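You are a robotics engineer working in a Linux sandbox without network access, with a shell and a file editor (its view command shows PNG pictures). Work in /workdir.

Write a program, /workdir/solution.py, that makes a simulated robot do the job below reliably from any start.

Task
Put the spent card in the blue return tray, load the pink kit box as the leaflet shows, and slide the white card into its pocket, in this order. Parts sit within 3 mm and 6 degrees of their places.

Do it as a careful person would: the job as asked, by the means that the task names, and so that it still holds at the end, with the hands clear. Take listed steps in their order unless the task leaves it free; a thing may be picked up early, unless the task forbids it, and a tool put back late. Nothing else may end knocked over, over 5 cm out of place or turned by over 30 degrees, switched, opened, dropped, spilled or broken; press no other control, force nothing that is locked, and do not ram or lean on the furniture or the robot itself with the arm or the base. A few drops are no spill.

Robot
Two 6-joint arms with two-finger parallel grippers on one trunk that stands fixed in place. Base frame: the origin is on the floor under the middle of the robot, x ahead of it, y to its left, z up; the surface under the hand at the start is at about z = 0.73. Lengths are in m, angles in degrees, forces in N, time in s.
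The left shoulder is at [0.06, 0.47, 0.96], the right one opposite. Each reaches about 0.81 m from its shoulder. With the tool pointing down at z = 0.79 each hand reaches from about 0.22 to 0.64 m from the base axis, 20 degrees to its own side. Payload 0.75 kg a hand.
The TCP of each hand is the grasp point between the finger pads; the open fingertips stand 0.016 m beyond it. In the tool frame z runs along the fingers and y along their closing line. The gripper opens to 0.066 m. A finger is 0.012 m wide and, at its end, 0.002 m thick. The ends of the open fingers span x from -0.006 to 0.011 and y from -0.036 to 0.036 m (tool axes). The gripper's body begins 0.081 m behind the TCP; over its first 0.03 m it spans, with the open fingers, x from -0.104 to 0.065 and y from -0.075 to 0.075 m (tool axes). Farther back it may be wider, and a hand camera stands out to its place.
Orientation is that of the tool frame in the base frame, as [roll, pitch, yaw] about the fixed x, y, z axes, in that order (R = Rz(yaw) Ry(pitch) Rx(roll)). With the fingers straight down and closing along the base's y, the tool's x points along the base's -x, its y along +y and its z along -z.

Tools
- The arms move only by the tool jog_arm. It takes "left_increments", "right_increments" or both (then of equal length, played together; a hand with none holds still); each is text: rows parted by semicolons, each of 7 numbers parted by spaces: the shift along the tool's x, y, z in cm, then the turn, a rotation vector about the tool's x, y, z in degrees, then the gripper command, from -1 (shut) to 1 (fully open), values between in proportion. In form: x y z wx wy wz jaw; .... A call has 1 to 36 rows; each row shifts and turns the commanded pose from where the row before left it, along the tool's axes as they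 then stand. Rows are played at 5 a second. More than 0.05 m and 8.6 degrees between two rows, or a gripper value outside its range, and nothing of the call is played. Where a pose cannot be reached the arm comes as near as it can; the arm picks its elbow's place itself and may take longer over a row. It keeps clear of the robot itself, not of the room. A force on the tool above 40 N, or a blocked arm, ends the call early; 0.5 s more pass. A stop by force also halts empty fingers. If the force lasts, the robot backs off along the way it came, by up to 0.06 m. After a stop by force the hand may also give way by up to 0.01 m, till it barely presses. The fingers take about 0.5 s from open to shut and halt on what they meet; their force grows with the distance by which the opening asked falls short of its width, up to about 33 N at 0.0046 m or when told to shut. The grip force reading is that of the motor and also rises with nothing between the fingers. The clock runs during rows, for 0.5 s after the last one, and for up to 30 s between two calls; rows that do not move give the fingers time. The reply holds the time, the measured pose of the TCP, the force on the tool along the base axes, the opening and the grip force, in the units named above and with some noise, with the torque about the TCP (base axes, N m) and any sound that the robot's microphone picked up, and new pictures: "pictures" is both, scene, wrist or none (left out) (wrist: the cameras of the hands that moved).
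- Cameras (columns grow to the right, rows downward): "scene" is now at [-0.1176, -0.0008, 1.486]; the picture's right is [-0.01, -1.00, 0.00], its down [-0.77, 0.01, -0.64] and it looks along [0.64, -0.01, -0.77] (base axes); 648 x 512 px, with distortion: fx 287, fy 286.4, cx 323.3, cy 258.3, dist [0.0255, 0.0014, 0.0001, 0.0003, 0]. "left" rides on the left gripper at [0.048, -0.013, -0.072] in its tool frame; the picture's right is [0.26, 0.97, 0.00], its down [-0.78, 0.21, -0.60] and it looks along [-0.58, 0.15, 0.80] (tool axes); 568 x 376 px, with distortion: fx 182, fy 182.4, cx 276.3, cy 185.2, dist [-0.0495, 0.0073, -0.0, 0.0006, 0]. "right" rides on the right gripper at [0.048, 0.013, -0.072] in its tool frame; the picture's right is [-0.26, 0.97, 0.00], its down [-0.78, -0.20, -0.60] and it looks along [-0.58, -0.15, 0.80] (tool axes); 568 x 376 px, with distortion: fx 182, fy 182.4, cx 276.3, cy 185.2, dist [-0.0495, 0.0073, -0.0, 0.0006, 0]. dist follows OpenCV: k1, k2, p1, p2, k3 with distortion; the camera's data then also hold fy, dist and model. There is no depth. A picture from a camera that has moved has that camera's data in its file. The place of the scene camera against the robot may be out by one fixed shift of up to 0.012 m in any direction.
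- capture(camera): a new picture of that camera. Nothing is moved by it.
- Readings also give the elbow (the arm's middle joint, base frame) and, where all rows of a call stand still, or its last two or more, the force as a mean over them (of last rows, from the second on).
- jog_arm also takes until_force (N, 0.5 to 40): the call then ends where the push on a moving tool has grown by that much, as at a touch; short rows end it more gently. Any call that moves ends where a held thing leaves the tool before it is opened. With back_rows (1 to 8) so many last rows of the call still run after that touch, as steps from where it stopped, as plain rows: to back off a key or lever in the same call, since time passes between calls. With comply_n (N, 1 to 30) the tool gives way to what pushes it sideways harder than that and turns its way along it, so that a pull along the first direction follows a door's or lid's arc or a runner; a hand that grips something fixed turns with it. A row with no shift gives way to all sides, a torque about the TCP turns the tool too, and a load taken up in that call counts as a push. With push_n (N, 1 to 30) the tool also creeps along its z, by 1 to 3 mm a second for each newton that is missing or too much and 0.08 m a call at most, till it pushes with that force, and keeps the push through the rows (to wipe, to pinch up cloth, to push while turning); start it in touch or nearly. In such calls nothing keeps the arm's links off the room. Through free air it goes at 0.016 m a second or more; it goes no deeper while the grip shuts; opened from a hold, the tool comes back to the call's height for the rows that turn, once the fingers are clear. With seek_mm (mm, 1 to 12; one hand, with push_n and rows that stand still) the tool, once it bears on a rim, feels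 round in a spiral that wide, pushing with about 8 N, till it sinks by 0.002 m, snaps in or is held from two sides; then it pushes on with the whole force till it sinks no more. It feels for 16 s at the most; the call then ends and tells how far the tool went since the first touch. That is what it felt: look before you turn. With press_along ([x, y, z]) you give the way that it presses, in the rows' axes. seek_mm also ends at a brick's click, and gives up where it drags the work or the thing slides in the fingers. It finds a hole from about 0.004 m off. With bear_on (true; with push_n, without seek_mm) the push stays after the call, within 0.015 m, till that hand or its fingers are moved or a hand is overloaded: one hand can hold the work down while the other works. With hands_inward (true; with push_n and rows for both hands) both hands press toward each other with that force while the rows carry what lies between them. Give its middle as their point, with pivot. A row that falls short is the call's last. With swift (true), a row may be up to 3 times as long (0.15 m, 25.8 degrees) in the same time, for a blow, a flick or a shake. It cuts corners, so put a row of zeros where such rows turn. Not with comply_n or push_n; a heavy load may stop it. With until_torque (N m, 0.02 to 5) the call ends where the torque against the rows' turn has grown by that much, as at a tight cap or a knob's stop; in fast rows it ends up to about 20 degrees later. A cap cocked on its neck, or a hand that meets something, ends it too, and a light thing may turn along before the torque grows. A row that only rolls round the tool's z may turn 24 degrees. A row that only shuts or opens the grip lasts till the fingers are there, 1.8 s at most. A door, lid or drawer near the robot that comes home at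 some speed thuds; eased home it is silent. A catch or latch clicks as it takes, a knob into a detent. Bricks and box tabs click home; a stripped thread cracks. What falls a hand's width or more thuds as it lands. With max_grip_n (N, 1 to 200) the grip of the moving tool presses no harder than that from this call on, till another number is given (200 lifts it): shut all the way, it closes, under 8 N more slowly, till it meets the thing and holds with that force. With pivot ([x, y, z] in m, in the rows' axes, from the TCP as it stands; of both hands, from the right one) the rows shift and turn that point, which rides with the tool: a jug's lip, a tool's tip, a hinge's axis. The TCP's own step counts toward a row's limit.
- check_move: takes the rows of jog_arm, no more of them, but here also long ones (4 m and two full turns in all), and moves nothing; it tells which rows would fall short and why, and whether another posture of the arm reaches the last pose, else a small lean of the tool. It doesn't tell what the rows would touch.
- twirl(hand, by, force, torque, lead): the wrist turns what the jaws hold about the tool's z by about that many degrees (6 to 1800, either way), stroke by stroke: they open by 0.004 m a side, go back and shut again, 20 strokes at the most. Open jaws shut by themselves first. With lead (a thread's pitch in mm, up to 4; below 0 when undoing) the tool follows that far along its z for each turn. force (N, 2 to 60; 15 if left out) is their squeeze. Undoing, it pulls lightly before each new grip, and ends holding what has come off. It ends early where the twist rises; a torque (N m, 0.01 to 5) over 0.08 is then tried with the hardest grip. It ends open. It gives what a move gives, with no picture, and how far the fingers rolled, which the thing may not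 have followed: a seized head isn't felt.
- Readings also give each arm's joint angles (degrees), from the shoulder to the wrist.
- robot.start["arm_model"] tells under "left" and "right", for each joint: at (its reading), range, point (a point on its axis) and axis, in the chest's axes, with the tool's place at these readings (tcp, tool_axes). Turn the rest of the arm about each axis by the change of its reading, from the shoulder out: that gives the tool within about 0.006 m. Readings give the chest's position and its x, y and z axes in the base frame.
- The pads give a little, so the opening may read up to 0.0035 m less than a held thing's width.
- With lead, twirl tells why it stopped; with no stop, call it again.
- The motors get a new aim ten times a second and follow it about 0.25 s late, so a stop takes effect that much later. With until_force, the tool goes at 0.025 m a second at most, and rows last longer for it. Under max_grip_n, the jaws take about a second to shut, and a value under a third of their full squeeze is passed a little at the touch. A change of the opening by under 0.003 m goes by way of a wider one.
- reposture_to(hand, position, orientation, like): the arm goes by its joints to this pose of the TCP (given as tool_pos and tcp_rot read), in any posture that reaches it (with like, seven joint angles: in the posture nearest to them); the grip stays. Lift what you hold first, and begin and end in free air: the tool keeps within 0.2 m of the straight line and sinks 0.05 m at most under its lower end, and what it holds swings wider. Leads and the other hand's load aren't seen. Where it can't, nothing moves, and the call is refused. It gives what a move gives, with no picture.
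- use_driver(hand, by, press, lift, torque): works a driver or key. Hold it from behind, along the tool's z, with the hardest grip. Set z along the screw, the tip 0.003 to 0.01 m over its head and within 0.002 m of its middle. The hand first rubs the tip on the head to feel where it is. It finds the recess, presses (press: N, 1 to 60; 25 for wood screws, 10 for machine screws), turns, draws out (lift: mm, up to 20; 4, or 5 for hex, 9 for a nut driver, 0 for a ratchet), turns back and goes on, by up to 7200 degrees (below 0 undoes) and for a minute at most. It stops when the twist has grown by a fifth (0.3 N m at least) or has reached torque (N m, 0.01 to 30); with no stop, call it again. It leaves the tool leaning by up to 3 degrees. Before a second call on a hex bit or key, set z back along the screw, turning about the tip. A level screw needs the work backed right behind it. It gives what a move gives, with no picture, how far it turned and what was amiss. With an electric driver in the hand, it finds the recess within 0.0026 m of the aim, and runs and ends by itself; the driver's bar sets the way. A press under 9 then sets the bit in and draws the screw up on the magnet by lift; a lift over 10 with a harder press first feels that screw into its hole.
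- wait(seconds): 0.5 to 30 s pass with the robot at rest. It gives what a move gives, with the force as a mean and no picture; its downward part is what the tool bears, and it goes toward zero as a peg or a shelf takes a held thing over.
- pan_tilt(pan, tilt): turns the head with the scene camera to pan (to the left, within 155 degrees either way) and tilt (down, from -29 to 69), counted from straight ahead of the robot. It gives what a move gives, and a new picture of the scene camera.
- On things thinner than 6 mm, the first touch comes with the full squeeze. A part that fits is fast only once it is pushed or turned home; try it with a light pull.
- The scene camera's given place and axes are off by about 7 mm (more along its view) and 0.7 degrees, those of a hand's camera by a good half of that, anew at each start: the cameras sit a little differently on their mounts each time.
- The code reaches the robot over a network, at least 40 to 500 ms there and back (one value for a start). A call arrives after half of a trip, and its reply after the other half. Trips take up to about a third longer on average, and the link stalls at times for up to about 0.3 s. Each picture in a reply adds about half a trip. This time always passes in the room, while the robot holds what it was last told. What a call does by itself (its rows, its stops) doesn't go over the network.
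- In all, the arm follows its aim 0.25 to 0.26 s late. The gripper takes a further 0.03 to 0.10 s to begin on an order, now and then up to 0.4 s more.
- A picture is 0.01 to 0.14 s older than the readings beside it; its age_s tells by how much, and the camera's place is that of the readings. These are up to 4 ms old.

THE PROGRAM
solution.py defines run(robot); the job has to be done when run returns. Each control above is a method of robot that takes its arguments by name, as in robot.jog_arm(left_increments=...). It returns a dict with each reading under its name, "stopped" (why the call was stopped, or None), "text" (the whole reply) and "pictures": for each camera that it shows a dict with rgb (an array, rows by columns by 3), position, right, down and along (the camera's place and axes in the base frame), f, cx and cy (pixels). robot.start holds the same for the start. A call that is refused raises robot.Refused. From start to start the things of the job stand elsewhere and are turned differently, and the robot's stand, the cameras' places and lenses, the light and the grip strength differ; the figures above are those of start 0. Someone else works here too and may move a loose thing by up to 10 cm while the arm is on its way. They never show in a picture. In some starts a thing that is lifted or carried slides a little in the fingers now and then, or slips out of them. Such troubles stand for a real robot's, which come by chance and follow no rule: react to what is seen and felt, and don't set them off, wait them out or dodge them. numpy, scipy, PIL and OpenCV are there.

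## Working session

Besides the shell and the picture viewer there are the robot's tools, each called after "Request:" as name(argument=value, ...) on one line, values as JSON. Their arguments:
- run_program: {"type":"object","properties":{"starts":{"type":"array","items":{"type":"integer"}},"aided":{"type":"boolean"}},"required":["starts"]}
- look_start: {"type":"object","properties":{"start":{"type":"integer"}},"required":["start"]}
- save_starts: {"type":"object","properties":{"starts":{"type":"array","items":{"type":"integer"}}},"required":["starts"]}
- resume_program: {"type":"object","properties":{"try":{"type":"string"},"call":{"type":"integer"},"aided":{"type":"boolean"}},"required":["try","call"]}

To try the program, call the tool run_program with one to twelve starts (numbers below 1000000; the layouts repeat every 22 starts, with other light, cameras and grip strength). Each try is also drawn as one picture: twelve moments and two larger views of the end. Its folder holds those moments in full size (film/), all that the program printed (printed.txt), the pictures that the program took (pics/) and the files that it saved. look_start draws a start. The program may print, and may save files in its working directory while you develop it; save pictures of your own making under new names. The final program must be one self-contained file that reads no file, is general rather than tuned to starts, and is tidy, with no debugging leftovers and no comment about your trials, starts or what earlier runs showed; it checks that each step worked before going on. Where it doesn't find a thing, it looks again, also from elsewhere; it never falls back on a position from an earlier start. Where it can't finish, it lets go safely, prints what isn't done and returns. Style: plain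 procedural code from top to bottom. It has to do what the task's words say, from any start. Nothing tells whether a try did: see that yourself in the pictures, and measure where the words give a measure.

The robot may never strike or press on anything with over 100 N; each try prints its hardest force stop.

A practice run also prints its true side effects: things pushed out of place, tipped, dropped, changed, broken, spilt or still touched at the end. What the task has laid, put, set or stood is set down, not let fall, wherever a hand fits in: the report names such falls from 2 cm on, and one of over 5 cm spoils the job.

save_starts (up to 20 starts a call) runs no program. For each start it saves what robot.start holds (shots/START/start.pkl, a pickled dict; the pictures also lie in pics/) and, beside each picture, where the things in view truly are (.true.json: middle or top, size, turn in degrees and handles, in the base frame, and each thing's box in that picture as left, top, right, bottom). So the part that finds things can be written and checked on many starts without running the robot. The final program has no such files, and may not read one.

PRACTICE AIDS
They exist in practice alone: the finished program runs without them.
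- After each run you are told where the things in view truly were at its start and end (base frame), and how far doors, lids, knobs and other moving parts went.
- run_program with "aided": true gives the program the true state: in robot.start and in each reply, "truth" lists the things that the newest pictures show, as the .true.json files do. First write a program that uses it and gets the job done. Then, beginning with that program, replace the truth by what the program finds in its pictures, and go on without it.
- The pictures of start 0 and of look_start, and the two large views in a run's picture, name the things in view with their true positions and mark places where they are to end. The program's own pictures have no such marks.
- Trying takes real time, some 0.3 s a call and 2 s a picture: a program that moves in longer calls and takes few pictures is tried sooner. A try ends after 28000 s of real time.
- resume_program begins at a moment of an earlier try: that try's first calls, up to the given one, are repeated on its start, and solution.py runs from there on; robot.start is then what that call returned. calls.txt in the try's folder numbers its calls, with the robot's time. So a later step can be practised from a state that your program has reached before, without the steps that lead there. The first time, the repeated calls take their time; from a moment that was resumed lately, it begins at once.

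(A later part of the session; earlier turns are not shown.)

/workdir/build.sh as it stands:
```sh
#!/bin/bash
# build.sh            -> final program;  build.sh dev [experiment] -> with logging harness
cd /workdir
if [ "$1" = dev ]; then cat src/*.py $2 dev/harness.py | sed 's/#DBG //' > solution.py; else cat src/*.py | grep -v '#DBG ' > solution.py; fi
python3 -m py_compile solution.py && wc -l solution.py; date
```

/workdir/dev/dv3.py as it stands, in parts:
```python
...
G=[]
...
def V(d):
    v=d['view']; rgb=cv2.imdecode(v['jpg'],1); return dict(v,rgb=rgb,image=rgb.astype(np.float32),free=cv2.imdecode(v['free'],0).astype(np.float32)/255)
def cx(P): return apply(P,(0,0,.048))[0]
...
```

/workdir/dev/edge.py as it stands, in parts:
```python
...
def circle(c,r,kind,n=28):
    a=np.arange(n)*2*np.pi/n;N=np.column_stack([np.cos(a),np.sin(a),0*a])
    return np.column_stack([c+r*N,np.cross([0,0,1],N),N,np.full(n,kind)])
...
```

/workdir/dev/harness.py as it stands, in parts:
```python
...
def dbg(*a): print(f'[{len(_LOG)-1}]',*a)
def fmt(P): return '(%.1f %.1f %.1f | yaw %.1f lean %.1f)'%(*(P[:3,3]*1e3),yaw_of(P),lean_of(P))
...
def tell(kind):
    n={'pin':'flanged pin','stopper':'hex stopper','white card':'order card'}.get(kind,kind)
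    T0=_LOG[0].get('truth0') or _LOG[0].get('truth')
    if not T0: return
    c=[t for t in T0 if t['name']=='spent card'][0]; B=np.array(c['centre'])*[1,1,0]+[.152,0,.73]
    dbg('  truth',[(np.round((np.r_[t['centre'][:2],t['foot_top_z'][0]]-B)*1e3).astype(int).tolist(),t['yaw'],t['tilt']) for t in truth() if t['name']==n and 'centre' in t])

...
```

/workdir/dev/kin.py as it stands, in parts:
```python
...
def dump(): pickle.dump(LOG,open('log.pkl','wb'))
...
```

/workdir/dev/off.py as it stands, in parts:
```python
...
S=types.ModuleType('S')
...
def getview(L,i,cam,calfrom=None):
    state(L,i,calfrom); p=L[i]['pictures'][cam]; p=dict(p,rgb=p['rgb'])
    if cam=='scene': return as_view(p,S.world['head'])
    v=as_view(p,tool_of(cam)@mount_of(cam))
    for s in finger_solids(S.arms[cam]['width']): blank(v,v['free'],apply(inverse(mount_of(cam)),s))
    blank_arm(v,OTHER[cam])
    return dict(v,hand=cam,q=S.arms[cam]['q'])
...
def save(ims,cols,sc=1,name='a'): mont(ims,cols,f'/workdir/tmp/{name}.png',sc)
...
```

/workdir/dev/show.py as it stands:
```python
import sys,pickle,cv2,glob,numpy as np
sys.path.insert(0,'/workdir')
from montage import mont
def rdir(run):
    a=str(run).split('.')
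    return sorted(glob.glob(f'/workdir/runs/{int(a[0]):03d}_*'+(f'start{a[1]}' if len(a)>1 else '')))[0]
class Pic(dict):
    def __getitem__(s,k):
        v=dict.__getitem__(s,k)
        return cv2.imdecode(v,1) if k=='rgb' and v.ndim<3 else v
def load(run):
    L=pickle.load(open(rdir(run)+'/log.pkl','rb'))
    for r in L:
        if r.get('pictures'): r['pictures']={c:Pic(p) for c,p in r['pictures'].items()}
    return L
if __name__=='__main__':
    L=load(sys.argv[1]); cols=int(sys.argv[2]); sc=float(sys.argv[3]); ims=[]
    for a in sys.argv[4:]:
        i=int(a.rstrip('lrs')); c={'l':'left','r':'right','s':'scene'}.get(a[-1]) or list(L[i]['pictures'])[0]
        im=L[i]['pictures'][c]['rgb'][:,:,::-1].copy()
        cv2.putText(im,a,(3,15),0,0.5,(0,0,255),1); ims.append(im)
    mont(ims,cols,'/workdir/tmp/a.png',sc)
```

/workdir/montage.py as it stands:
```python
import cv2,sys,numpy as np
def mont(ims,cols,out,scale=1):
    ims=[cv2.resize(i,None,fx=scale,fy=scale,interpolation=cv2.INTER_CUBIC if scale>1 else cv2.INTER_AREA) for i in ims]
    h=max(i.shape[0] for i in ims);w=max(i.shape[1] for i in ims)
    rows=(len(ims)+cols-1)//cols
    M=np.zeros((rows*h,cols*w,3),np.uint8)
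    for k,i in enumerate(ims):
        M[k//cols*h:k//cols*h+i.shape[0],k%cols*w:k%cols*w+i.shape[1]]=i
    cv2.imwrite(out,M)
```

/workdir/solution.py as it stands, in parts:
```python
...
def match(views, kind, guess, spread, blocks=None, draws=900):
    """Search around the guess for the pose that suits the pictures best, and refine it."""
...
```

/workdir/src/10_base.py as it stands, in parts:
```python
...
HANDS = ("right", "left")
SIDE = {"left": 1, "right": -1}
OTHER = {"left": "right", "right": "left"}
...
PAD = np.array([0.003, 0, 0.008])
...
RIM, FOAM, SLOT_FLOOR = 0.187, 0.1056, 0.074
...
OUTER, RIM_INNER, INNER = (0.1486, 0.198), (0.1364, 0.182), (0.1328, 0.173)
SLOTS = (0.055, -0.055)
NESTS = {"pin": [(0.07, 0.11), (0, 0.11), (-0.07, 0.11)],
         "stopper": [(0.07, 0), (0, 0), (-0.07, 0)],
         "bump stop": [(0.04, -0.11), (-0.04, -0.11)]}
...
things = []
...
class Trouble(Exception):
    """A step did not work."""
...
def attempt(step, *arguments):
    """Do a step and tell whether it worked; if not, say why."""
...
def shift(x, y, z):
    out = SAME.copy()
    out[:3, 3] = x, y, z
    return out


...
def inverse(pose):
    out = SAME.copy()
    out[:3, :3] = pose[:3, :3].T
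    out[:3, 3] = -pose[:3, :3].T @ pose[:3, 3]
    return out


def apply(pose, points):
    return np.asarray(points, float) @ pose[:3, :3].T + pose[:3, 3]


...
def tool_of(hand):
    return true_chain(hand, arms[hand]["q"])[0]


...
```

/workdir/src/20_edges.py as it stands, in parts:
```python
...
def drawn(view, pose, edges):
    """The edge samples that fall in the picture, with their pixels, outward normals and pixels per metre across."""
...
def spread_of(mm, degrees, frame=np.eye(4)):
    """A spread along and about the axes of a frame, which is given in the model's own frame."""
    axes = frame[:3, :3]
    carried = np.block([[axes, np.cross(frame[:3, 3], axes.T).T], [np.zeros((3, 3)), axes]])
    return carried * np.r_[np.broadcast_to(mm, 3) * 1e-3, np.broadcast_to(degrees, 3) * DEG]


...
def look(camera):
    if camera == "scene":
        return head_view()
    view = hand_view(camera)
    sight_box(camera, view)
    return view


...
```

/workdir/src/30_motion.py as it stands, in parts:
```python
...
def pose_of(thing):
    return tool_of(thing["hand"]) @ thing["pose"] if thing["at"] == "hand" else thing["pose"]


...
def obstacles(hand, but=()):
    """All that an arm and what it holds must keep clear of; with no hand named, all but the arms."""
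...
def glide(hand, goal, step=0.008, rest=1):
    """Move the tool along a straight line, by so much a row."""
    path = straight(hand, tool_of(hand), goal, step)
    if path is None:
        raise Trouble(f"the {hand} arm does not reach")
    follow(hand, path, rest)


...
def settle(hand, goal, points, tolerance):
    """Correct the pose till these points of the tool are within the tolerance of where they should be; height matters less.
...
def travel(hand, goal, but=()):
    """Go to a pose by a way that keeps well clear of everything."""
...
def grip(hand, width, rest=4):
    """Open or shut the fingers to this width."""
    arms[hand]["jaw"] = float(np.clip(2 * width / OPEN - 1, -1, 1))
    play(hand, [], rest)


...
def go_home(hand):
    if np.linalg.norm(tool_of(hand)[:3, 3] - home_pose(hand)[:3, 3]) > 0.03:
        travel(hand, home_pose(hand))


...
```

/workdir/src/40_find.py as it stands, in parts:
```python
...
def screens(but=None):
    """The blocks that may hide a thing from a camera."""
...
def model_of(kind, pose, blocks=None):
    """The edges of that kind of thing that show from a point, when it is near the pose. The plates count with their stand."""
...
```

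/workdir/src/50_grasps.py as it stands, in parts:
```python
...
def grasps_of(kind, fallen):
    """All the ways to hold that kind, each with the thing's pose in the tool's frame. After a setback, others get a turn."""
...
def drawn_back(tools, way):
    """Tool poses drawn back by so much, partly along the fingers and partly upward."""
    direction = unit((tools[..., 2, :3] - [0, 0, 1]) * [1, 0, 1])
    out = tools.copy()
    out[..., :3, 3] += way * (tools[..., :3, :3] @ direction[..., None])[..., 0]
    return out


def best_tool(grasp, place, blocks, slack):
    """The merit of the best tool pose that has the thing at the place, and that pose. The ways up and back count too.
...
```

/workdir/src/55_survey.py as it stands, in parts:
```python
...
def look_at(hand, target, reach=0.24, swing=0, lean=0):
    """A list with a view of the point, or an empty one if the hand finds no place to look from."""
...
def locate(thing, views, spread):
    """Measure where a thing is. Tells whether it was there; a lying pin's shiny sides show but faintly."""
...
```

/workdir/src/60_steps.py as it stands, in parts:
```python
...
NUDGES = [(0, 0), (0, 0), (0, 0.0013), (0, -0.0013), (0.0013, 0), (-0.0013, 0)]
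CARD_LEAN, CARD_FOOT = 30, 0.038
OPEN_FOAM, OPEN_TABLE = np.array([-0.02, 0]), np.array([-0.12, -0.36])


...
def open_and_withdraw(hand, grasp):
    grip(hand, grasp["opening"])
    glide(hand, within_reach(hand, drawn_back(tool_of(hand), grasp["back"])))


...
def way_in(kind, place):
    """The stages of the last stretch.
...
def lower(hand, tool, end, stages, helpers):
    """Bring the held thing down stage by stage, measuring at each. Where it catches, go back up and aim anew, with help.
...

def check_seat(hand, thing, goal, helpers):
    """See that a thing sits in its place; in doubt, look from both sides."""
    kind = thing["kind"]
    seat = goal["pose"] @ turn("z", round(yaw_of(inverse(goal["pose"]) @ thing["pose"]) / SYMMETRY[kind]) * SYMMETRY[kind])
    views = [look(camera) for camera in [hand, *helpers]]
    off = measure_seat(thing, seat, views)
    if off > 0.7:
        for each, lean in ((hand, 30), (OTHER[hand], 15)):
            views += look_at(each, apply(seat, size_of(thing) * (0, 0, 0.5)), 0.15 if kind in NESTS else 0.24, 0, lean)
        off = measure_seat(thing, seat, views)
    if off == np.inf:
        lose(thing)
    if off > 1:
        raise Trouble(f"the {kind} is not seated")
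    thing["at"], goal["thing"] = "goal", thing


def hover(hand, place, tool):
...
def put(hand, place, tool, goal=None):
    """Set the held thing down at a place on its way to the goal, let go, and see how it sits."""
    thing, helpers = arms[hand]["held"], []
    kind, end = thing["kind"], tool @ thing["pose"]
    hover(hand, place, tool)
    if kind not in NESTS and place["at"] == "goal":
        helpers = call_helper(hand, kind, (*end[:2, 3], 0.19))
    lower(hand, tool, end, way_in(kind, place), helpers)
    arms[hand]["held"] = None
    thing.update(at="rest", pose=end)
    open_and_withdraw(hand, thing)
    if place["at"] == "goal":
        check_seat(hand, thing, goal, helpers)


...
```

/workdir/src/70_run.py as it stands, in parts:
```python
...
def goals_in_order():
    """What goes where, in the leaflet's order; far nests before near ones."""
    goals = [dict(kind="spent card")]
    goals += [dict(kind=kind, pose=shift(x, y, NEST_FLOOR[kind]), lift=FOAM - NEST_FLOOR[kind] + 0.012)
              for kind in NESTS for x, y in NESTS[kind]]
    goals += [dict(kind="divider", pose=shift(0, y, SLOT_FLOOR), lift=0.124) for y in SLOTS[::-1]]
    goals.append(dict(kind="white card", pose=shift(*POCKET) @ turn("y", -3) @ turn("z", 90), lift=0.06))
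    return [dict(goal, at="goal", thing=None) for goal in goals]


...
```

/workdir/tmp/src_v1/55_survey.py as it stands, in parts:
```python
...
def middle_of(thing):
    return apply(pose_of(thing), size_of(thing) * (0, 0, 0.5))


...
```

```bash
cd /workdir && cat > /tmp/v4.py <<'E'
import sys; sys.path.insert(0,'dev')
from dv3 import *
R=[]
for g,h in zip(G,G[1:]):
    if g[0]['held'] and not h[0]['held'] and g[0]['name']==h[0]['name']:
        P=g[-1]['P']; a=np.mean([d['true'] for d in g]); b=np.mean([d['true'] for d in h])
        eye=[d for d in g if d['who']=='helper'][0]['view']['pose'][:3,3]
        R.append(((P[2,3]-.074)*1e3,(b-a)*1e3,(b-P[0,3])*1e3,(b-cx(P))*1e3,g[0]['side'],*eye*1e3))
R=np.array(R)
for lo,hi in((-9,5),(5,12),(12,30)):
    m=(R[:,0]>=lo)&(R[:,0]<hi); print(lo,m.sum(),'shift, final-foot est, final-centre est: mean',R[m,1:4].mean(0),'sd',R[m,1:4].std(0))
print(np.unique((R[:,4:]/[1,20,20,20]).round()*[1,20,20,20],axis=0))
E
export OPENBLAS_NUM_THREADS=1; python3 /tmp/v4.py; sed -n '165,273p;427,450p' src/30_motion.py; sed -n 46,66p src/10_base.py; sed -n '349,380p' src/55_survey.py; ls dev
```

```text
-9 0 shift, final-foot est, final-centre est: mean [nan nan nan] sd [nan nan nan]
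5 1 shift, final-foot est, final-centre est: mean [ 1.    0.48 -0.29] sd [0. 0. 0.]
12 50 shift, final-foot est, final-centre est: mean [-0.1  -0.78 -1.06] sd [1.6 2.  1.9]
[[  -1. -160. -200.  320.]
 [  -1. -100. -260.  320.]
 [  -1. -100. -240.  320.]
 [  -1. -100.  140.  320.]
 [  -1.  -80. -260.  320.]
 [  -1.  -80.  140.  320.]
 [  -1.  -80.  160.  320.]
 [  -1.  -60.  160.  320.]
 [   1. -200. -120.  340.]
 [   1. -160. -100.  320.]
 [   1. -140. -120.  320.]
 [   1. -140. -100.  320.]
 [   1. -100. -140.  320.]
 [   1.  -80. -160.  320.]
 [   1.  -80. -140.  320.]
 [   1.  -60. -160.  320.]]
# ---------------------------------------------------------------- moving

MOST_LAG = np.array([0.4, 1.2, 1.0, 0.7, 0.6, 0.7]) * DEG


def lag_of(hand, q):
    """How far friction and weight keep each joint off its command, after a turn forward and after a turn back."""
    held = arms[hand]["held"]
    reach = UPPER_ARM[0] * np.cos(q[1]) + UPPER_ARM[2] * np.sin(q[1]) + FOREARM * np.sin(q[1] + q[2])
    load = 0.25 * (held is not None and "card" not in held["kind"])
    usual = [[-0.1, 2.8 * reach - 0.85 + load, -0.2, -0.1, 0.1, -0.1], [0.1, 5.6 * reach + load, 0.45, 0.1, 0.45, 0.1]]
    return np.array(usual) * DEG + arms[hand]["lag"]


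def heed(reply):
    """Keep a move's readings, and strike what has slipped out of a hand."""
    note(reply)
    for hand in HANDS:
        if f"({hand} hand): the held thing left" in (reply["stopped"] or "") and arms[hand]["held"] is not None:
            lose(arms[hand]["held"])
    return reply


def reset_command(hand):
    """Rows count from the commanded pose, which no reading tells; so command the pose in which the arm rests as it is."""
    arm, robot = arms[hand], world["robot"]
    arm["command"] = pose = chain(hand, arm["q"] - lag_of(hand, arm["q"]).mean(0))[0]
    angles = [np.arctan2(pose[2, 1], pose[2, 2]) / DEG, np.arcsin(-pose[2, 0]) / DEG, yaw_of(pose)]
    try:
        reply = heed(robot.reposture_to(hand=hand, position=pose[:3, 3].tolist(), orientation=np.array(angles).tolist(), like=arm["joints"]))
        arm["unsure"] = bool(reply["stopped"])
    except robot.Refused:
        arm["unsure"] = True
    #DBG dbg('  reset', hand, arm["unsure"])
    if arm["unsure"]:
        arm["command"] = chain(hand, arm["q"])[0]


def play(hand, commands, rest=0):
    """Send the arm through these joint commands."""
    arm, rows = arms[hand], []
    pose = arm["command"]
    for q in commands:
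        goal = chain(hand, q)[0]
        step = untwist(inverse(pose) @ goal)
        count = int(max(np.linalg.norm(step[:3]) / 0.045, np.linalg.norm(step[3:]) / (8 * DEG))) + 1
        for k in range(count):
            after = blend(pose, goal, 1 / (count - k))
            rows.append(untwist(inverse(pose) @ after) * np.repeat([100, 1 / DEG], 3))
            pose = after
    rows += [np.zeros(6)] * rest
    for k in range(0, len(rows), 36):
        text = "; ".join(" ".join(f"{v:.5f}" for v in (*row, arm["jaw"])) for row in rows[k:k + 36])
        reply = heed(world["robot"].jog_arm(**{hand + "_increments": text}))
        arm["unsure"] |= "out of reach" in reply["text"]
        if reply["stopped"]:
            for each in arms.values():
                each["unsure"] = True
            raise Trouble(f"the {hand} arm {reply['stopped']}")
    arm["command"] = pose


def straying(hand, q, off):
    """How far the joints have strayed together, judged by how far the elbow is off.

    The straighter the arm, the more they can do so while the tool stays where it is.
    """
    axes = joint_twists(chain(hand, q)[1], np.zeros(3))[3:]
    together = np.r_[0, -0.5, 1, np.linalg.lstsq(axes[:, 3:], -0.5 * axes[:, 2], rcond=0.1)[0]]
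    return together * off / (1 + 7 * np.sin(q[2] / 2 - 5.6 * DEG) ** 2)


def follow(hand, path, rest=0):
    """Go through these joint readings. Each joint trails its command, so that leads by as much; what is left over is learned."""
    arm = arms[hand]
    if arm["unsure"]:
        reset_command(hand)
    command, last, commands, way = solve_joints(hand, arm["command"]), arm["q"], [], np.zeros(6)
    command = last if np.isnan(command).any() else command
    astray = straying(hand, last, last[2] - command[2] - lag_of(hand, last)[:, 2].mean())
    command = command + astray
    for q in path:
        moving = np.abs(q - last) > 0.07 * DEG
        way = np.where(moving, np.sign(q - last), way)
        command = np.where(moving, q - np.where(way > 0, *lag_of(hand, q)), command)
        command[2] = max(command[2], JOINT_LOW[2] + DEG)
        last = np.where(moving, q, last)
        commands.append(command if way[2] else command - astray)
    play(hand, commands, rest)
    shares = np.where([way > 0, way < 0], [0.6, 0.8, 0.7, 0.6, 0.6, 0.6], [0.45, 0.1, 0.35, 0.45, 0.45, 0.45])
    miss = arm["q"] - last - straying(hand, last, arm["q"][2] - last[2])
    arm["lag"] = np.clip(arm["lag"] + shares * miss * (way != 0), -MOST_LAG, MOST_LAG)


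def straight(hand, start, goal, step):
    """The joint readings along a straight line of the tool, or None if it leaves the arm's range."""
    move = untwist(inverse(start) @ goal)
    count = int(max(np.linalg.norm(move[:3]) / step, np.linalg.norm(move[3:]) / (step * 200 * DEG))) + 1
    path = [joints_for(hand, within_reach(hand, blend(start, goal, (k + 1) / count), REACH + 0.002)) for k in range(count)]
    return None if any(q is None for q in path) else path


def glide(hand, goal, step=0.008, rest=1):
    """Move the tool along a straight line, by so much a row."""
    path = straight(hand, tool_of(hand), goal, step)
    if path is None:
        raise Trouble(f"the {hand} arm does not reach")
    follow(hand, path, rest)

def home_pose(hand):
    return world["base"] @ shift(0.33, 0.5 * SIDE[hand], 1.08) @ pointing(0, 0)


def go_home(hand):
    if np.linalg.norm(tool_of(hand)[:3, 3] - home_pose(hand)[:3, 3]) > 0.03:
        travel(hand, home_pose(hand))


def get_ready():
    """Clear the head's view, find the box, and calibrate both arms on it."""
    for hand in HANDS:
        follow(hand, sweep(arms[hand]["q"], joints_for(hand, home_pose(hand))), rest=1)
    find_box()
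    for hand in HANDS:
        s, seen, fingers = SIDE[hand], 0, 0
        for x, y, z, swing, tilt, roll in ((-0.1, 0.08, 0.29, 0, 0, 0), (-0.12, 0.12, 0.28, 0, -12, 50),
                                           (-0.16, 0.02, 0.28, -35, 22, -25), (-0.05, 0.08, 0.27, 35, 25, 20),
                                           (-0.02, 0.03, 0.26, 0, 40, 0), (-0.1, 0.16, 0.27, 10, 5, -45)):
            pose = shift(x, s * y, z) @ pointing(heading_to(hand, (x, s * y)) + s * swing, tilt) @ turn("z", s * roll)
            travel(hand, within_reach(hand, pose, 0.59))
            view = hand_view(hand)
            if fingers < 2:
                fingers += sight_fingers(hand, view)
class Trouble(Exception):
    """A step did not work."""


class DeadEnd(Exception):
    """The job cannot be finished."""


def attempt(step, *arguments):
    """Do a step and tell whether it worked; if not, say why."""
    try:
        step(*arguments)
    except (Trouble, world["robot"].Refused) as trouble:
        print(f"Setback: {trouble}.")
        world["troubles"].append(str(trouble))
        return False
    return True


# ---------------------------------------------------------------- poses and kinematics



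def search_plate(kind):
    """Look for a plate that is not where it was thought to be."""
    if kind == "spent card":
        views = look_round([], 0, 0) + look_at("right", POCKET, 0.24, 30, 45)
        if share_of(views, "yellow", apply(IN_POCKET, skin((-0.07, 0, 0.02), (0.07, 0, 0.04)))) > 0.35:
            add(kind, IN_POCKET)
    else:
        things[:] = [t for t in things if t["kind"] != "stand" and not in_stand(t)]
        attempt(survey_blue, "stand", "left", find_stand)
    if count_of(kind) < COUNTS[kind]:
        raise DeadEnd(f"the {kind} is not where a hand can take it")


ba.py
bf.py
bf2.py
card.py
card2.py
cl.py
cl2.py
cmds.py
cmds2.py
desc.py
div.py
drops.py
ds1.py
dv.py
dv2.py
dv3.py
e1.py
e10.py
e11.py
e12.py
e13.py
e14.py
e15.py
e16.py
e2.py
e3.py
e4.py
e5.py
e6.py
e7.py
e8.py
edge.py
ev.py
ev1.py
ev2.py
ev3.py
ev4.py
ev5.py
f19.py
f19b.py
feas.py
fin.py
final.py
fing.py
grip.py
harness.py
held.py
hold.py
hold2.py
hold3.py
ikfit.py
inhand.py
ins.py
jumps.py
kfit.py
kfit2.py
kin.py
layouts.py
lint.py
mc.py
mc2.py
mkset.py
off.py
ov.py
plot.py
pm.py
pocket.py
pocket2.py
pp.py
push2.py
raw.py
rp.py
rp2.py
rp3.py
s1.py
s2.py
s3.py
s4.py
s5.py
s6.py
show.py
slides.py
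slides2.py
sset.py
stops.py
t1.py
t10.py
t2.py
t3.py
t4.py
t5.py
t6.py
t7.py
t8.py
t9.py
tr2.py
tr3.py
tr4.py
tr5.py
tr6.py
tr7.py
tr8.py
track.py
v1.py
variants.py
vis.py
way.py/tmp/v4.py:11: RuntimeWarning: Mean of empty slice.
  m=(R[:,0]>=lo)&(R[:,0]<hi); print(lo,m.sum(),'shift, final-foot est, final-centre est: mean',R[m,1:4].mean(0),'sd',R[m,1:4].std(0))
numpy/_core/_methods.py:136: RuntimeWarning: invalid value encountered in divide
  ret = um.true_divide(
numpy/_core/_methods.py:222: RuntimeWarning: Degrees of freedom <= 0 for slice
  ret = _var(a, axis=axis, dtype=dtype, out=out, ddof=ddof,
numpy/_core/_methods.py:180: RuntimeWarning: invalid value encountered in divide
  arrmean = um.true_divide(arrmean, div, out=arrmean,
numpy/_core/_methods.py:211: RuntimeWarning: invalid value encountered in divide
  ret = um.true_divide(
```

```bash
cd /workdir && cp -r src tmp/src_032 && sed -n '51,54p' src/55_survey.py && python3 - <<'E'
import re
p='src/60_steps.py'; s=open(p).read()
s=s.replace('''def check_seat(hand, thing, goal, helpers):''','''def slide(hand, way):
    """Move a pinched divider this far along its slot."""
    tool = tool_of(hand)
    settle(hand, shift(way, 0, 0) @ tool, apply(inverse(tool), apply(tool, PAD[None]) - [0, 0, 0.035]), 0.0005)


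def off_middle(thing, seat):
    """How far a divider stands from the middle of its slot. Its near end, seen from close by, tells that best."""
    hand = "left" if seat[1, 3] > 0 else "right"
    go_home(OTHER[hand])
    for aside, lean in ((0.07, -15), (0.1, 0)):
        views = look_at(hand, (-0.09, seat[1, 3] + SIDE[hand] * aside, FOAM), 0.2, 0, lean)
        if views and locate(thing, views, spread_of((4, 0.5, 0.5), (1.5, 0.2, 0.2))):
            #DBG dbg('  OFF %.1f' % ((middle_of(thing)[0] - seat[0, 3]) * 1e3)); tell("divider"); tell("kit box")
            return middle_of(thing)[0] - seat[0, 3]
    raise Trouble("the end of the divider does not show")


def centre_divider(thing, seat):
    """A divider has play along its slot; so pinch it and slide it till it stands in the middle."""
    for _ in range(4):
        thing["pose"] = seat
        off = off_middle(thing, seat)
        if abs(off) < MOST_OFF:
            return
        place, blocks = dict(pose=shift(off, 0, 0) @ seat, lift=0, at="rest"), obstacles(None, [thing])
        ways = [(*best_tool(grasp, place, blocks, False), grasp) for grasp in grasps_of("divider", False)]
        _, tool, grasp = max(ways, key=lambda way: way[0] - way[2]["cost"] / 3)
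        if tool is None:
            break
        hand = grasp["hand"]
        #DBG dbg('  PINCH', hand, fmt(tool), _)
        go_home(OTHER[hand])
        grip(hand, grasp["opening"], rest=0)
        travel(hand, drawn_back(tool, grasp["back"]))
        look(hand)
        glide(hand, tool)
        settle(hand, tool, PAD[None], 0.0015)
        grip(hand, 0)
        attempt(slide, hand, -off)
        open_and_withdraw(hand, grasp)
    raise Trouble("the divider does not come to the middle of its slot")


def check_seat(hand, thing, goal, helpers):''')
s=s.replace('''        raise Trouble(f"the {kind} is not seated")
''','''        raise Trouble(f"the {kind} is not seated")
    if kind == "divider":
        centre_divider(thing, seat)
''')
s=s.replace('''    lower(hand, tool, end, way_in(kind, place), helpers)
''','''    lower(hand, tool, end, way_in(kind, place), helpers)
    if kind == "divider" and place["at"] == "goal":
        slide(hand, goal["pose"][0, 3] - pose_of(thing)[0, 3])
''')
s=s.replace('''CARD_LEAN, CARD_FOOT = 30, 0.038
''','''CARD_LEAN, CARD_FOOT = 30, 0.038
MOST_OFF = 0.0016
''')
open(p,'w').write(s)
p='src/70_run.py'; s=open(p).read()
s=s.replace('pose=shift(0, y, SLOT_FLOOR)','pose=shift(SLOT_MIDDLE, y, SLOT_FLOOR)'); open(p,'w').write(s)
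p='src/10_base.py'; s=open(p).read()
s=s.replace('SLOTS = (0.055, -0.055)\n','SLOTS, SLOT_MIDDLE = (0.055, -0.055), 0.0008\n'); open(p,'w').write(s)
E
cat > dev/e17.py <<'E'

# experiment: cards and dividers only; the parts are phantoms at their goals; each divider is first slid off the middle
_achieve, _centre = achieve, centre_divider
def achieve(goal):
    if goal["kind"] in NESTS:
        t = next(t for t in things if t["kind"] == goal["kind"] and t["at"] != "goal"); t.update(at="goal", pose=goal["pose"]); goal["thing"] = t
    elif goal["kind"] != "white card":
        _achieve(goal)
def centre_divider(thing, seat):
    dbg('FIRST'); thing["pose"] = seat; off = off_middle(thing, seat)
    dbg('DETUNE'); attempt(_centre, thing, shift(-np.sign(off) * 0.003, 0, 0) @ seat)
    dbg('CENTRE'); _centre(thing, seat)
    dbg('EXTRA')
    for hand in HANDS:
        go_home(OTHER[hand])
        for x, aside, reach, lean in ((-0.09, 0.07, 0.2, -15), (-0.09, 0.1, 0.2, 0), (-0.06, 0.08, 0.17, 0)):
            attempt(look_at, hand, (x, seat[1, 3] + SIDE[hand] * aside, FOAM), reach, 0, lean)
E
./build.sh dev dev/e17.py
```

```text
def hand_for(point):
    return "left" if point[1] > 0 else "right"


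2393 solution.py
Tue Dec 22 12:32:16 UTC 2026
```

Request:
run_program(starts=[170,172,173,174,175,166], aided=true)

```text
start 170: the program ran to its end; ended at 362 s after 228 calls; force stops 0; side effects: none; picture: runs/033_start170/film.png
truly, at the start (base frame, m): spent card middle [0.368, 0.1, 0.907], turned -90.0 degrees; blue return tray top [0.67, -0.278, 0.733], turned -62.0 degrees; divider middle [0.553, 0.498, 0.786], turned -63.0 degrees; divider middle [0.576, 0.453, 0.786], turned -63.0 degrees; flanged pin middle [0.301, -0.169, 0.755], turned 43.0 degrees; flanged pin middle [0.408, -0.226, 0.759], turned 20.0 degrees; flanged pin middle [0.476, -0.282, 0.759], turned 150.0 degrees; hex stopper middle [0.319, -0.412, 0.747], turned -169.0 degrees; hex stopper middle [0.288, -0.116, 0.747], turned 6.0 degrees; hex stopper middle [0.405, -0.421, 0.747], turned -30.0 degrees; bump stop middle [0.378, -0.138, 0.755], turned -108.0 degrees; bump stop middle [0.279, -0.29, 0.753], turned 134.0 degrees; order card middle [0.599, 0.408, 0.775], turned 27.0 degrees; picking tray middle [0.42, -0.265, 0.735], turned -90.0 degrees; kit box middle [0.514, 0.1, 0.844], turned -90.0 degrees
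truly, at the end (base frame, m): spent card middle [0.682, -0.278, 0.735], turned 116.0 degrees; blue return tray top [0.669, -0.278, 0.733], turned -62.0 degrees; divider middle [0.522, 0.155, 0.852], turned -90.0 degrees; divider middle [0.519, 0.046, 0.852], turned -90.0 degrees; flanged pin middle [0.301, -0.169, 0.755], turned 43.0 degrees; flanged pin middle [0.408, -0.226, 0.759], turned 20.0 degrees; flanged pin middle [0.476, -0.282, 0.759], turned 150.0 degrees; hex stopper middle [0.319, -0.412, 0.747], turned -169.0 degrees; hex stopper middle [0.288, -0.116, 0.747], turned 6.0 degrees; hex stopper middle [0.405, -0.421, 0.747], turned -30.0 degrees; bump stop middle [0.378, -0.138, 0.755], turned -108.0 degrees; bump stop middle [0.279, -0.29, 0.753], turned 134.0 degrees; order card middle [0.599, 0.408, 0.775], turned 27.0 degrees; picking tray middle [0.42, -0.265, 0.735], turned -90.0 degrees; slotted stand middle [0.576, 0.453, 0.745], turned -63.0 degrees

start 172: the program ran to its end; ended at 449 s after 296 calls; force stops 0; side effects: none; picture: runs/033_start172/film.png
truly, at the start (base frame, m): spent card middle [0.468, 0.05, 0.907], turned -90.0 degrees; blue return tray top [0.697, -0.295, 0.733], turned -89.0 degrees; divider middle [0.56, 0.473, 0.786], turned -60.0 degrees; divider middle [0.585, 0.43, 0.786], turned -60.0 degrees; flanged pin middle [0.678, -0.473, 0.755], turned 12.0 degrees; flanged pin middle [0.454, -0.382, 0.759], turned 109.0 degrees; flanged pin middle [0.44, -0.478, 0.755], turned 85.0 degrees; hex stopper middle [0.406, -0.06, 0.747], turned 155.0 degrees; hex stopper middle [0.537, -0.227, 0.751], turned 125.0 degrees; hex stopper middle [0.583, -0.308, 0.751], turned 27.0 degrees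; bump stop middle [0.388, -0.225, 0.753], turned 4.0 degrees; bump stop middle [0.368, -0.357, 0.753], turned 88.0 degrees; order card middle [0.61, 0.386, 0.775], turned 30.0 degrees; picking tray middle [0.52, -0.315, 0.735], turned -90.0 degrees; return tray middle [0.697, -0.295, 0.752], turned -89.0 degrees; kit box middle [0.614, 0.05, 0.844], turned -90.0 degrees
truly, at the end (base frame, m): spent card middle [0.705, -0.294, 0.735], turned -90.0 degrees; blue return tray top [0.695, -0.294, 0.733], turned -92.0 degrees; divider middle [0.628, 0.104, 0.852], turned -91.0 degrees; divider middle [0.628, -0.007, 0.852], turned -91.0 degrees; flanged pin middle [0.678, -0.473, 0.755], turned 12.0 degrees; flanged pin middle [0.454, -0.382, 0.759], turned 109.0 degrees; flanged pin middle [0.44, -0.478, 0.755], turned 85.0 degrees; hex stopper middle [0.406, -0.06, 0.747], turned 155.0 degrees; hex stopper middle [0.537, -0.227, 0.751], turned 125.0 degrees; hex stopper middle [0.583, -0.308, 0.751], turned 27.0 degrees; bump stop middle [0.388, -0.225, 0.753], turned 4.0 degrees; bump stop middle [0.368, -0.357, 0.753], turned 88.0 degrees; order card middle [0.61, 0.386, 0.775], turned 30.0 degrees; slotted stand middle [0.585, 0.43, 0.745], turned -60.0 degrees; picking tray middle [0.52, -0.315, 0.735], turned -90.0 degrees

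start 173: the program ran to its end; ended at 821 s after 481 calls; force stops 0; side effects: none; picture: runs/033_start173/film.png
truly, at the start (base frame, m): spent card middle [0.468, 0.0, 0.907], turned -90.0 degrees; blue return tray top [0.723, -0.372, 0.733], turned -102.0 degrees; divider middle [0.626, 0.356, 0.786], turned -85.0 degrees; divider middle [0.63, 0.307, 0.786], turned -85.0 degrees; flanged pin middle [0.414, -0.158, 0.755], turned -39.0 degrees; flanged pin middle [0.508, -0.427, 0.759], turned -157.0 degrees; flanged pin middle [0.373, -0.307, 0.755], turned -32.0 degrees; hex stopper middle [0.56, -0.237, 0.747], turned 128.0 degrees; hex stopper middle [0.41, -0.513, 0.747], turned -24.0 degrees; hex stopper middle [0.555, -0.365, 0.751], turned -37.0 degrees; bump stop middle [0.488, -0.305, 0.757], turned 156.0 degrees; bump stop middle [0.476, -0.537, 0.753], turned -4.0 degrees; order card middle [0.635, 0.256, 0.775], turned 5.0 degrees; picking tray middle [0.52, -0.365, 0.735], turned -90.0 degrees; return tray middle [0.723, -0.372, 0.752], turned -102.0 degrees; kit box middle [0.614, 0.0, 0.844], turned -90.0 degrees
truly, at the end (base frame, m): spent card middle [0.738, -0.369, 0.735], turned -102.0 degrees; blue return tray top [0.723, -0.372, 0.733], turned -103.0 degrees; divider middle [0.625, 0.055, 0.852], turned -90.0 degrees; divider middle [0.629, -0.056, 0.852], turned 90.0 degrees; flanged pin middle [0.414, -0.158, 0.755], turned -39.0 degrees; flanged pin middle [0.508, -0.427, 0.759], turned -157.0 degrees; flanged pin middle [0.373, -0.307, 0.755], turned -32.0 degrees; hex stopper middle [0.56, -0.237, 0.747], turned 128.0 degrees; hex stopper middle [0.41, -0.513, 0.747], turned -24.0 degrees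; hex stopper middle [0.555, -0.365, 0.751], turned -37.0 degrees; bump stop middle [0.488, -0.305, 0.757], turned 156.0 degrees; bump stop middle [0.476, -0.537, 0.753], turned -4.0 degrees; order card middle [0.635, 0.256, 0.775], turned 5.0 degrees; picking tray middle [0.52, -0.365, 0.735], turned -90.0 degrees

start 174: the program ran to its end; ended at 2212 s after 1359 calls; force stops 1, the hardest at 40 N; side effects: none; picture: runs/033_start174/film.png
truly, at the start (base frame, m): spent card middle [0.368, 0.05, 0.907], turned -90.0 degrees; blue return tray top [0.632, -0.324, 0.733], turned -105.0 degrees; divider middle [0.516, 0.489, 0.786], turned -89.0 degrees; divider middle [0.517, 0.439, 0.786], turned -89.0 degrees; flanged pin middle [0.36, -0.387, 0.759], turned 151.0 degrees; flanged pin middle [0.353, -0.228, 0.759], turned 82.0 degrees; flanged pin middle [0.499, -0.361, 0.759], turned 23.0 degrees; hex stopper middle [0.293, -0.369, 0.747], turned 95.0 degrees; hex stopper middle [0.292, -0.466, 0.747], turned 20.0 degrees; hex stopper middle [0.29, -0.209, 0.747], turned -153.0 degrees; bump stop middle [0.291, -0.01, 0.753], turned -172.0 degrees; bump stop middle [0.286, -0.098, 0.753], turned 58.0 degrees; order card middle [0.518, 0.388, 0.775], turned 1.0 degrees; kit box middle [0.514, 0.05, 0.844], turned -90.0 degrees; picking tray middle [0.429, -0.307, 0.735], turned -89.0 degrees
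truly, at the end (base frame, m): spent card middle [0.643, -0.328, 0.735], turned -106.0 degrees; blue return tray top [0.63, -0.324, 0.733], turned -107.0 degrees; divider middle [0.54, 0.107, 0.852], turned -90.0 degrees; divider middle [0.54, -0.004, 0.852], turned -90.0 degrees; flanged pin middle [0.36, -0.387, 0.759], turned 151.0 degrees; flanged pin middle [0.353, -0.228, 0.759], turned 82.0 degrees; flanged pin middle [0.499, -0.361, 0.759], turned 23.0 degrees; hex stopper middle [0.293, -0.369, 0.747], turned 95.0 degrees; hex stopper middle [0.292, -0.466, 0.747], turned 20.0 degrees; hex stopper middle [0.29, -0.209, 0.747], turned -153.0 degrees; bump stop middle [0.291, -0.01, 0.753], turned -172.0 degrees; bump stop middle [0.286, -0.098, 0.753], turned 58.0 degrees; order card middle [0.518, 0.388, 0.775], turned 1.0 degrees; slotted stand middle [0.517, 0.439, 0.745], turned -89.0 degrees; picking tray middle [0.429, -0.307, 0.735], turned -89.0 degrees

start 175: the program ran to its end; ended at 1200 s after 737 calls; force stops 5, the hardest at 40 N; side effects: none; picture: runs/033_start175/film.png
truly, at the start (base frame, m): spent card middle [0.418, 0.0, 0.907], turned -90.0 degrees; blue return tray top [0.683, -0.371, 0.733], turned -93.0 degrees; divider middle [0.603, 0.392, 0.786], turned -123.0 degrees; divider middle [0.576, 0.35, 0.786], turned -123.0 degrees; flanged pin middle [0.333, -0.229, 0.755], turned -128.0 degrees; flanged pin middle [0.36, -0.018, 0.755], turned -177.0 degrees; flanged pin middle [0.413, -0.437, 0.759], turned 75.0 degrees; hex stopper middle [0.346, -0.402, 0.747], turned 126.0 degrees; hex stopper middle [0.398, -0.24, 0.751], turned 105.0 degrees; hex stopper middle [0.549, -0.541, 0.747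], turned 80.0 degrees; bump stop middle [0.449, -0.513, 0.753], turned -14.0 degrees; bump stop middle [0.365, -0.535, 0.753], turned 108.0 degrees; order card middle [0.548, 0.308, 0.775], turned -33.0 degrees; kit box middle [0.564, 0.0, 0.844], turned -90.0 degrees; picking tray middle [0.47, -0.365, 0.735], turned -90.0 degrees
truly, at the end (base frame, m): spent card middle [0.697, -0.372, 0.735], turned -95.0 degrees; blue return tray top [0.682, -0.373, 0.733], turned -95.0 degrees; divider middle [0.587, -0.053, 0.852], turned 90.0 degrees; divider middle [0.576, 0.35, 0.786], turned -123.0 degrees; flanged pin middle [0.333, -0.229, 0.755], turned -128.0 degrees; flanged pin middle [0.36, -0.018, 0.755], turned -177.0 degrees; flanged pin middle [0.413, -0.437, 0.759], turned 75.0 degrees; hex stopper middle [0.346, -0.402, 0.747], turned 126.0 degrees; hex stopper middle [0.398, -0.24, 0.751], turned 105.0 degrees; hex stopper middle [0.549, -0.541, 0.747], turned 80.0 degrees; bump stop middle [0.449, -0.513, 0.753], turned -14.0 degrees; bump stop middle [0.365, -0.535, 0.753], turned 108.0 degrees; order card middle [0.548, 0.308, 0.775], turned -33.0 degrees; picking tray middle [0.47, -0.365, 0.735], turned -90.0 degrees; slotted stand middle [0.576, 0.35, 0.745], turned -123.0 degrees

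start 166: the program ran to its end; ended at 2421 s after 1538 calls; force stops 18, the hardest at 40 N; side effects: none; picture: runs/033_start166/film.png
truly, at the start (base frame, m): spent card middle [0.418, 0.0, 0.907], turned -90.0 degrees; blue return tray top [0.705, -0.391, 0.733], turned -107.0 degrees; divider middle [0.456, 0.417, 0.786], turned -83.0 degrees; divider middle [0.462, 0.368, 0.786], turned -83.0 degrees; flanged pin middle [0.336, -0.235, 0.755], turned 49.0 degrees; flanged pin middle [0.338, -0.309, 0.755], turned 145.0 degrees; flanged pin middle [0.502, -0.233, 0.755], turned -135.0 degrees; hex stopper middle [0.361, -0.022, 0.747], turned -62.0 degrees; hex stopper middle [0.335, -0.369, 0.747], turned 116.0 degrees; hex stopper middle [0.552, -0.53, 0.747], turned 70.0 degrees; bump stop middle [0.539, -0.412, 0.757], turned 92.0 degrees; bump stop middle [0.48, -0.326, 0.757], turned -71.0 degrees; order card middle [0.469, 0.318, 0.775], turned 7.0 degrees; kit box middle [0.564, 0.0, 0.844], turned -90.0 degrees; picking tray middle [0.47, -0.365, 0.735], turned -90.0 degrees; slotted stand middle [0.462, 0.368, 0.745], turned -83.0 degrees
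truly, at the end (base frame, m): spent card middle [0.716, -0.394, 0.735], turned -106.0 degrees; blue return tray top [0.704, -0.39, 0.733], turned -108.0 degrees; divider middle [0.456, 0.417, 0.786], turned -83.0 degrees; divider middle [0.59, -0.052, 0.852], turned 90.0 degrees; flanged pin middle [0.336, -0.235, 0.755], turned 49.0 degrees; flanged pin middle [0.338, -0.309, 0.755], turned 145.0 degrees; flanged pin middle [0.502, -0.233, 0.755], turned -135.0 degrees; hex stopper middle [0.361, -0.022, 0.747], turned -62.0 degrees; hex stopper middle [0.335, -0.369, 0.747], turned 116.0 degrees; hex stopper middle [0.552, -0.53, 0.747], turned 70.0 degrees; bump stop middle [0.539, -0.412, 0.757], turned 92.0 degrees; bump stop middle [0.48, -0.326, 0.757], turned -71.0 degrees; order card middle [0.468, 0.318, 0.775], turned 7.0 degrees; slotted stand middle [0.462, 0.368, 0.745], turned -83.0 degrees; picking tray middle [0.47, -0.365, 0.735], turned -90.0 degrees
```

```bash
cd /workdir && cp tmp/final_031.py solution.py; ls -la runs/033*/log.pkl | awk '{print $5,$9}'; cat > dev/oo.py <<'E'
import sys,re
for f in sys.argv[2:]:
    out=[]; L=open(f'runs/{f}/printed.txt').read().split('\n')
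    for i,l in enumerate(L):
        m=re.match(r'\[(\d+)\]\s+(FIRST|DETUNE|CENTRE|EXTRA|OFF|PINCH)(.*)',l)
        if l.startswith('Setback'): out.append('!'+l[9:50])
        if not m: continue
        if m[2]=='OFF':
            d=eval(L[i+1].split('truth')[1]); b=eval(L[i+2].split('truth')[1])
            d=sorted((p[0] for p in d if abs(p[0][1])<100),key=lambda p:-p[1])
            out.append(f"{m[3].strip()}(t{d[0][0]-b[0][0][0]-5.7:+.1f} b{b[0][0][0]+6})" if d and b else m[3].strip())
        elif m[2]=='PINCH': out.append('>'+m[3].strip()[0])
        else: out.append(f"{m[2]}[{m[1]}]")
    print(f,' '.join(out)[:int(sys.argv[1])])
E
python3 dev/oo.py 1000 033_start170 033_start172 033_start173 033_start174 033_start175 033_start166
```

```text
70545197 runs/033_start166/log.pkl
14407221 runs/033_start170/log.pkl
16862454 runs/033_start172/log.pkl
26952768 runs/033_start173/log.pkl
63735442 runs/033_start174/log.pkl
32304037 runs/033_start175/log.pkl
033_start170 FIRST[136] 0.0(t-1.7 b1) DETUNE[139] 0.0(t-1.7 b1) CENTRE[141] 0.0(t-1.7 b1) EXTRA[143] FIRST[206] 1.1(t+1.3 b1) DETUNE[209] 0.6(t+1.3 b1) CENTRE[211] 1.2(t+1.3 b1) EXTRA[213]
033_start172 FIRST[154] -0.8(t+4.3 b0) DETUNE[157] 0.0(t+4.3 b0) CENTRE[159] -1.1(t+4.3 b0) EXTRA[161] FIRST[225] -5.5(t+0.3 b0) DETUNE[228] -8.0(t+0.3 b0) >l 0.9(t+5.3 b3) CENTRE[242] 3.5(t+5.3 b3) >l -5.8(t+2.3 b3) >l 3.6(t+5.3 b5) >l 1.5(t+3.3 b5) EXTRA[281]
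033_start173 FIRST[169] -3.8(t+2.3 b1) DETUNE[172] -0.0(t+2.3 b1) CENTRE[174] -3.3(t+2.3 b1) >r -1.2(t+5.3 b2) EXTRA[187] FIRST[247] -2.9(t+2.3 b2) DETUNE[250] -0.0(t+2.3 b2) CENTRE[252] -2.7(t+2.3 b2) >l -2.6(t+5.3 b2) >l 2.9(t+5.3 b3) >l 2.1(t+3.3 b3) >l !the divider does not come to the middle o FIRST[346] 0.9(t+2.3 b3) DETUNE[349] -1.9(t+2.3 b3) >l 0.2(t+4.3 b3) CENTRE[362] -2.0(t+4.3 b3) >l -2.2(t+4.3 b3) >l -2.3(t+4.3 b4) >l 3.1(t+5.3 b5) >l !the divider does not come to the middle o FIRST[459] 0.6(t+0.3 b5) DETUNE[462] -1.1(t+0.3 b5) CENTRE[464] 0.9(t+0.3 b5) EXTRA[466]
033_start174 FIRST[134] -4.1(t+2.3 b0) DETUNE[137] -7.1(t+2.3 b0) >r -4.9(t+5.3 b2) >r -7.6(t+4.3 b4) >r -9.1(t+5.3 b9) >r !the divider does not come to the middle o CENTRE[182] -1.4(t+5.3 b15) EXTRA[184] FIRST[252] -5.8(t+0.3 b15) DETUNE[255] -8.7(t+0.3 b15) >l -6.3(t+5.3 b15) >l -8.4(t+5.3 b15) >l -8.3(t+5.3 b15) >l !the divider does not come to the middle o CENTRE[299] -5.8(t+5.3 b15) >l -2.7(t+5.3 b15) >l -5.3(t+5.3 b15) >l -2.9(t+5.3 b15) >l !the divider does not come to the middle o FIRST[390] -5.4(t+1.3 b15) DETUNE[393] -8.9(t+1.3 b15) >l -8.9(t+5.3 b15) >l -8.4(t+5.3 b15) >l -5.2(t+5.3 b15) >l !the divider does not come to the middle o CENTRE[439] -3.3(t+5.3 b15) >l -1.9(t+5.3 b15) >l -2.2(t+5.3 b15) >l -2.3(t+5.3 b15) >l !the divider does not come to the middle o FIRST[536] -5.6(t+0.3 b15) DETUNE[539] -8.5(t+0.3 b15) >l -8.7(t+5.3 b15) >l !the left arm stopped in row 4 (left hand) -8.6(t+5.3 b15) >l -8.5(t+5.3 b15) >l !the divider does not come to the middle o CENTRE[585] -5.7(t+5.3 b15) >
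033_start175 FIRST[169] -5.3(t-0.7 b0) DETUNE[172] -8.2(t-0.7 b0) >r -8.5(t+5.3 b0) >r -7.1(t+5.3 b4) >r -7.0(t+5.3 b10) >r !the divider does not come to the middle o CENTRE[221] -2.7(t+5.3 b13) >r -5.6(t+5.3 b14) >r -5.4(t+5.3 b15) >r -5.1(t+5.3 b15) >r !the divider does not come to the middle o FIRST[318] -5.3(t+1.3 b15) DETUNE[321] -7.8(t+1.3 b15) >r -5.3(t+4.3 b16) >r -8.3(t+5.3 b15) >r !the right arm stopped in row 4 (right han -8.6(t+4.3 b16) >r !the right arm stopped in row 4 (right han !the divider does not come to the middle o CENTRE[371] -5.1(t+4.3 b16) >r -5.7(t+5.3 b15) >r -5.5(t+5.3 b15) >r -5.8(t+5.3 b15) >r !the divider does not come to the middle o FIRST[470] -5.2(t+1.3 b15) DETUNE[473] -8.2(t+1.3 b15) >r -8.6(t+5.3 b15) >r !the right arm stopped in row 4 (right han -8.1(t+4.3 b16) >r -8.4(t+5.3 b15) >r !the right arm stopped in row 4 (right han !the divider does not come to the middle o CENTRE[522] -2.3(t+4.3 b16) >r -5.4(t+4.3 b16) >r -5.4(t+5.3 b15) >r -5.7(t+5.3 b15) >r !the div
033_start166 FIRST[163] -6.7(t-0.7 b1) DETUNE[166] -10.0(t-0.7 b1) >r -6.7(t+4.3 b3) >r -8.1(t+5.3 b7) >r -6.6(t+5.3 b13) >r !the divider does not come to the middle o CENTRE[211] -6.4(t+4.3 b16) >r -6.1(t+5.3 b15) >r -5.8(t+5.3 b15) >r -5.9(t+5.3 b15) >r !the divider does not come to the middle o FIRST[360] -4.9(t+0.3 b8) DETUNE[363] -8.2(t+0.3 b8) >r -5.8(t+4.3 b10) >r -8.6(t+5.3 b12) >r -7.7(t+5.3 b15) >r !the divider does not come to the middle o CENTRE[411] -6.3(t+4.3 b16) >r -5.6(t+4.3 b16) >r -6.3(t+5.3 b15) >r -6.2(t+5.3 b15) >r !the right arm stopped in row 3 (right han !the divider does not come to the middle o FIRST[512] -6.1(t+1.3 b15) DETUNE[515] -8.8(t+1.3 b15) >r -8.7(t+5.3 b15) >r !the right arm stopped in row 4 (right han -9.0(t+4.3 b16) >r !the right arm stopped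 in row 3 (right han -8.6(t+5.3 b15) >r !the right arm stopped in row 4 (right han !the divider does not come to the middle o CENTRE[563] -5.3(t+4.3 b16) >r -6.4(t+5.3 b15) >r -5.6(t+5.3 b15) >r -5.4(t+5.3 b15) >r !the divi
```

```bash
cd /workdir && cat > dev/dv4.py <<'E'
import sys,pickle,numpy as np,glob
sys.path.insert(0,'dev')
from off import *
out=[]
for f in sorted(glob.glob('runs/033*/log.pkl')):
    name=f.split('/')[1]; L=pickle.load(open(f,'rb'))[:480]; box=None; dv={}
    for i,r in enumerate(L[:-1]):
        for t in r.get('truth') or []:
            if t['name']=='kit box': box=np.array(t['centre'][:2])+[.0057,0]; byaw=t['yaw']
        held=[t for t in r.get('things',[]) if t['kind']=='divider' and t['at']=='hand']
        if held: hand=held[0]['hand']
        if r['call']!='capture' or 'check_seat' not in r['tag']: continue
        cur=[t for t in r['things'] if t['kind']=='divider' and t['at']=='rest' and abs(t['pose'][1,3])<.1]
        if not cur: continue
        side=np.sign(cur[0]['pose'][1,3])
        d=[(t['centre'][0]-box[0],t['centre'][1]-box[1],t['tilt']) for t in r['truth'] if t['name']=='divider' and abs(t['centre'][1]-box[1]-side*.055)<.03]
        if not d: continue
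        cam=r['args']['camera']; r['pictures'][cam]=p=dict(r['pictures'][cam]); jpg=p['rgb']; p['rgb']=cv2.imdecode(jpg,1)
        v=getview(L,i,cam)
        v={a:b for a,b in v.items() if a not in('image','rgb')}; v['jpg']=jpg; v['free']=cv2.imencode('.png',(v['free']*255).astype(np.uint8))[1]
        th=[dict(kind=t['kind'],at='goal',pose=t['pose']) for t in r['things'] if t is not cur[0]]
        who='off' if 'off_middle' in r['tag'] else 'extra' if 'centre_divider' in r['tag'] else 'again' if 'look_at' in r['tag'] else 'own' if cam==hand else 'helper'
        out.append(dict(name=name,i=i,held=False,who=who,cam=cam,side=side,P=shift(d[0][0],side*.055,.074),true=d[0][0],tilt=d[0][2],view=v,things=th))
pickle.dump(out,open('/tmp/dv4.pkl','wb')); print(len(out))
E
export OPENBLAS_NUM_THREADS=1; time python3 dev/dv4.py; cat > /tmp/v5.py <<'E'
import sys; sys.path.insert(0,'dev')
from dv3 import *
E=pickle.load(open('/tmp/dv4.pkl','rb')); ims=[]
for d in E:
    if (d['name'][-3:],d['i']) in (('170',138),('174',137),('175',172),('174',255),('172',228),('173',172)):
        v=V(d); S.things[:]=d['things']; P=d['P']
        e,uv,_,_=S.drawn(v,P,S.model_of('divider',P,S.screens())(apply(inverse(P),v['pose'][:3,3])))
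        im=v['rgb'][:,:,::-1].copy()
        for u in uv[::2]: cv2.circle(im,tuple(u.round().astype(int)),1,(0,255,0),-1)
        cv2.putText(im,f"{d['name']} {d['who']} {d['side']} {(v['pose'][:3,3]*1e3).round()}",(5,365),0,.5,(0,255,255),1); ims.append(im)
save(ims,2,1)
E
python3 /tmp/v5.py
```

```text
238
real	0m6.050s
user	0m5.804s
sys	0m0.180s
```

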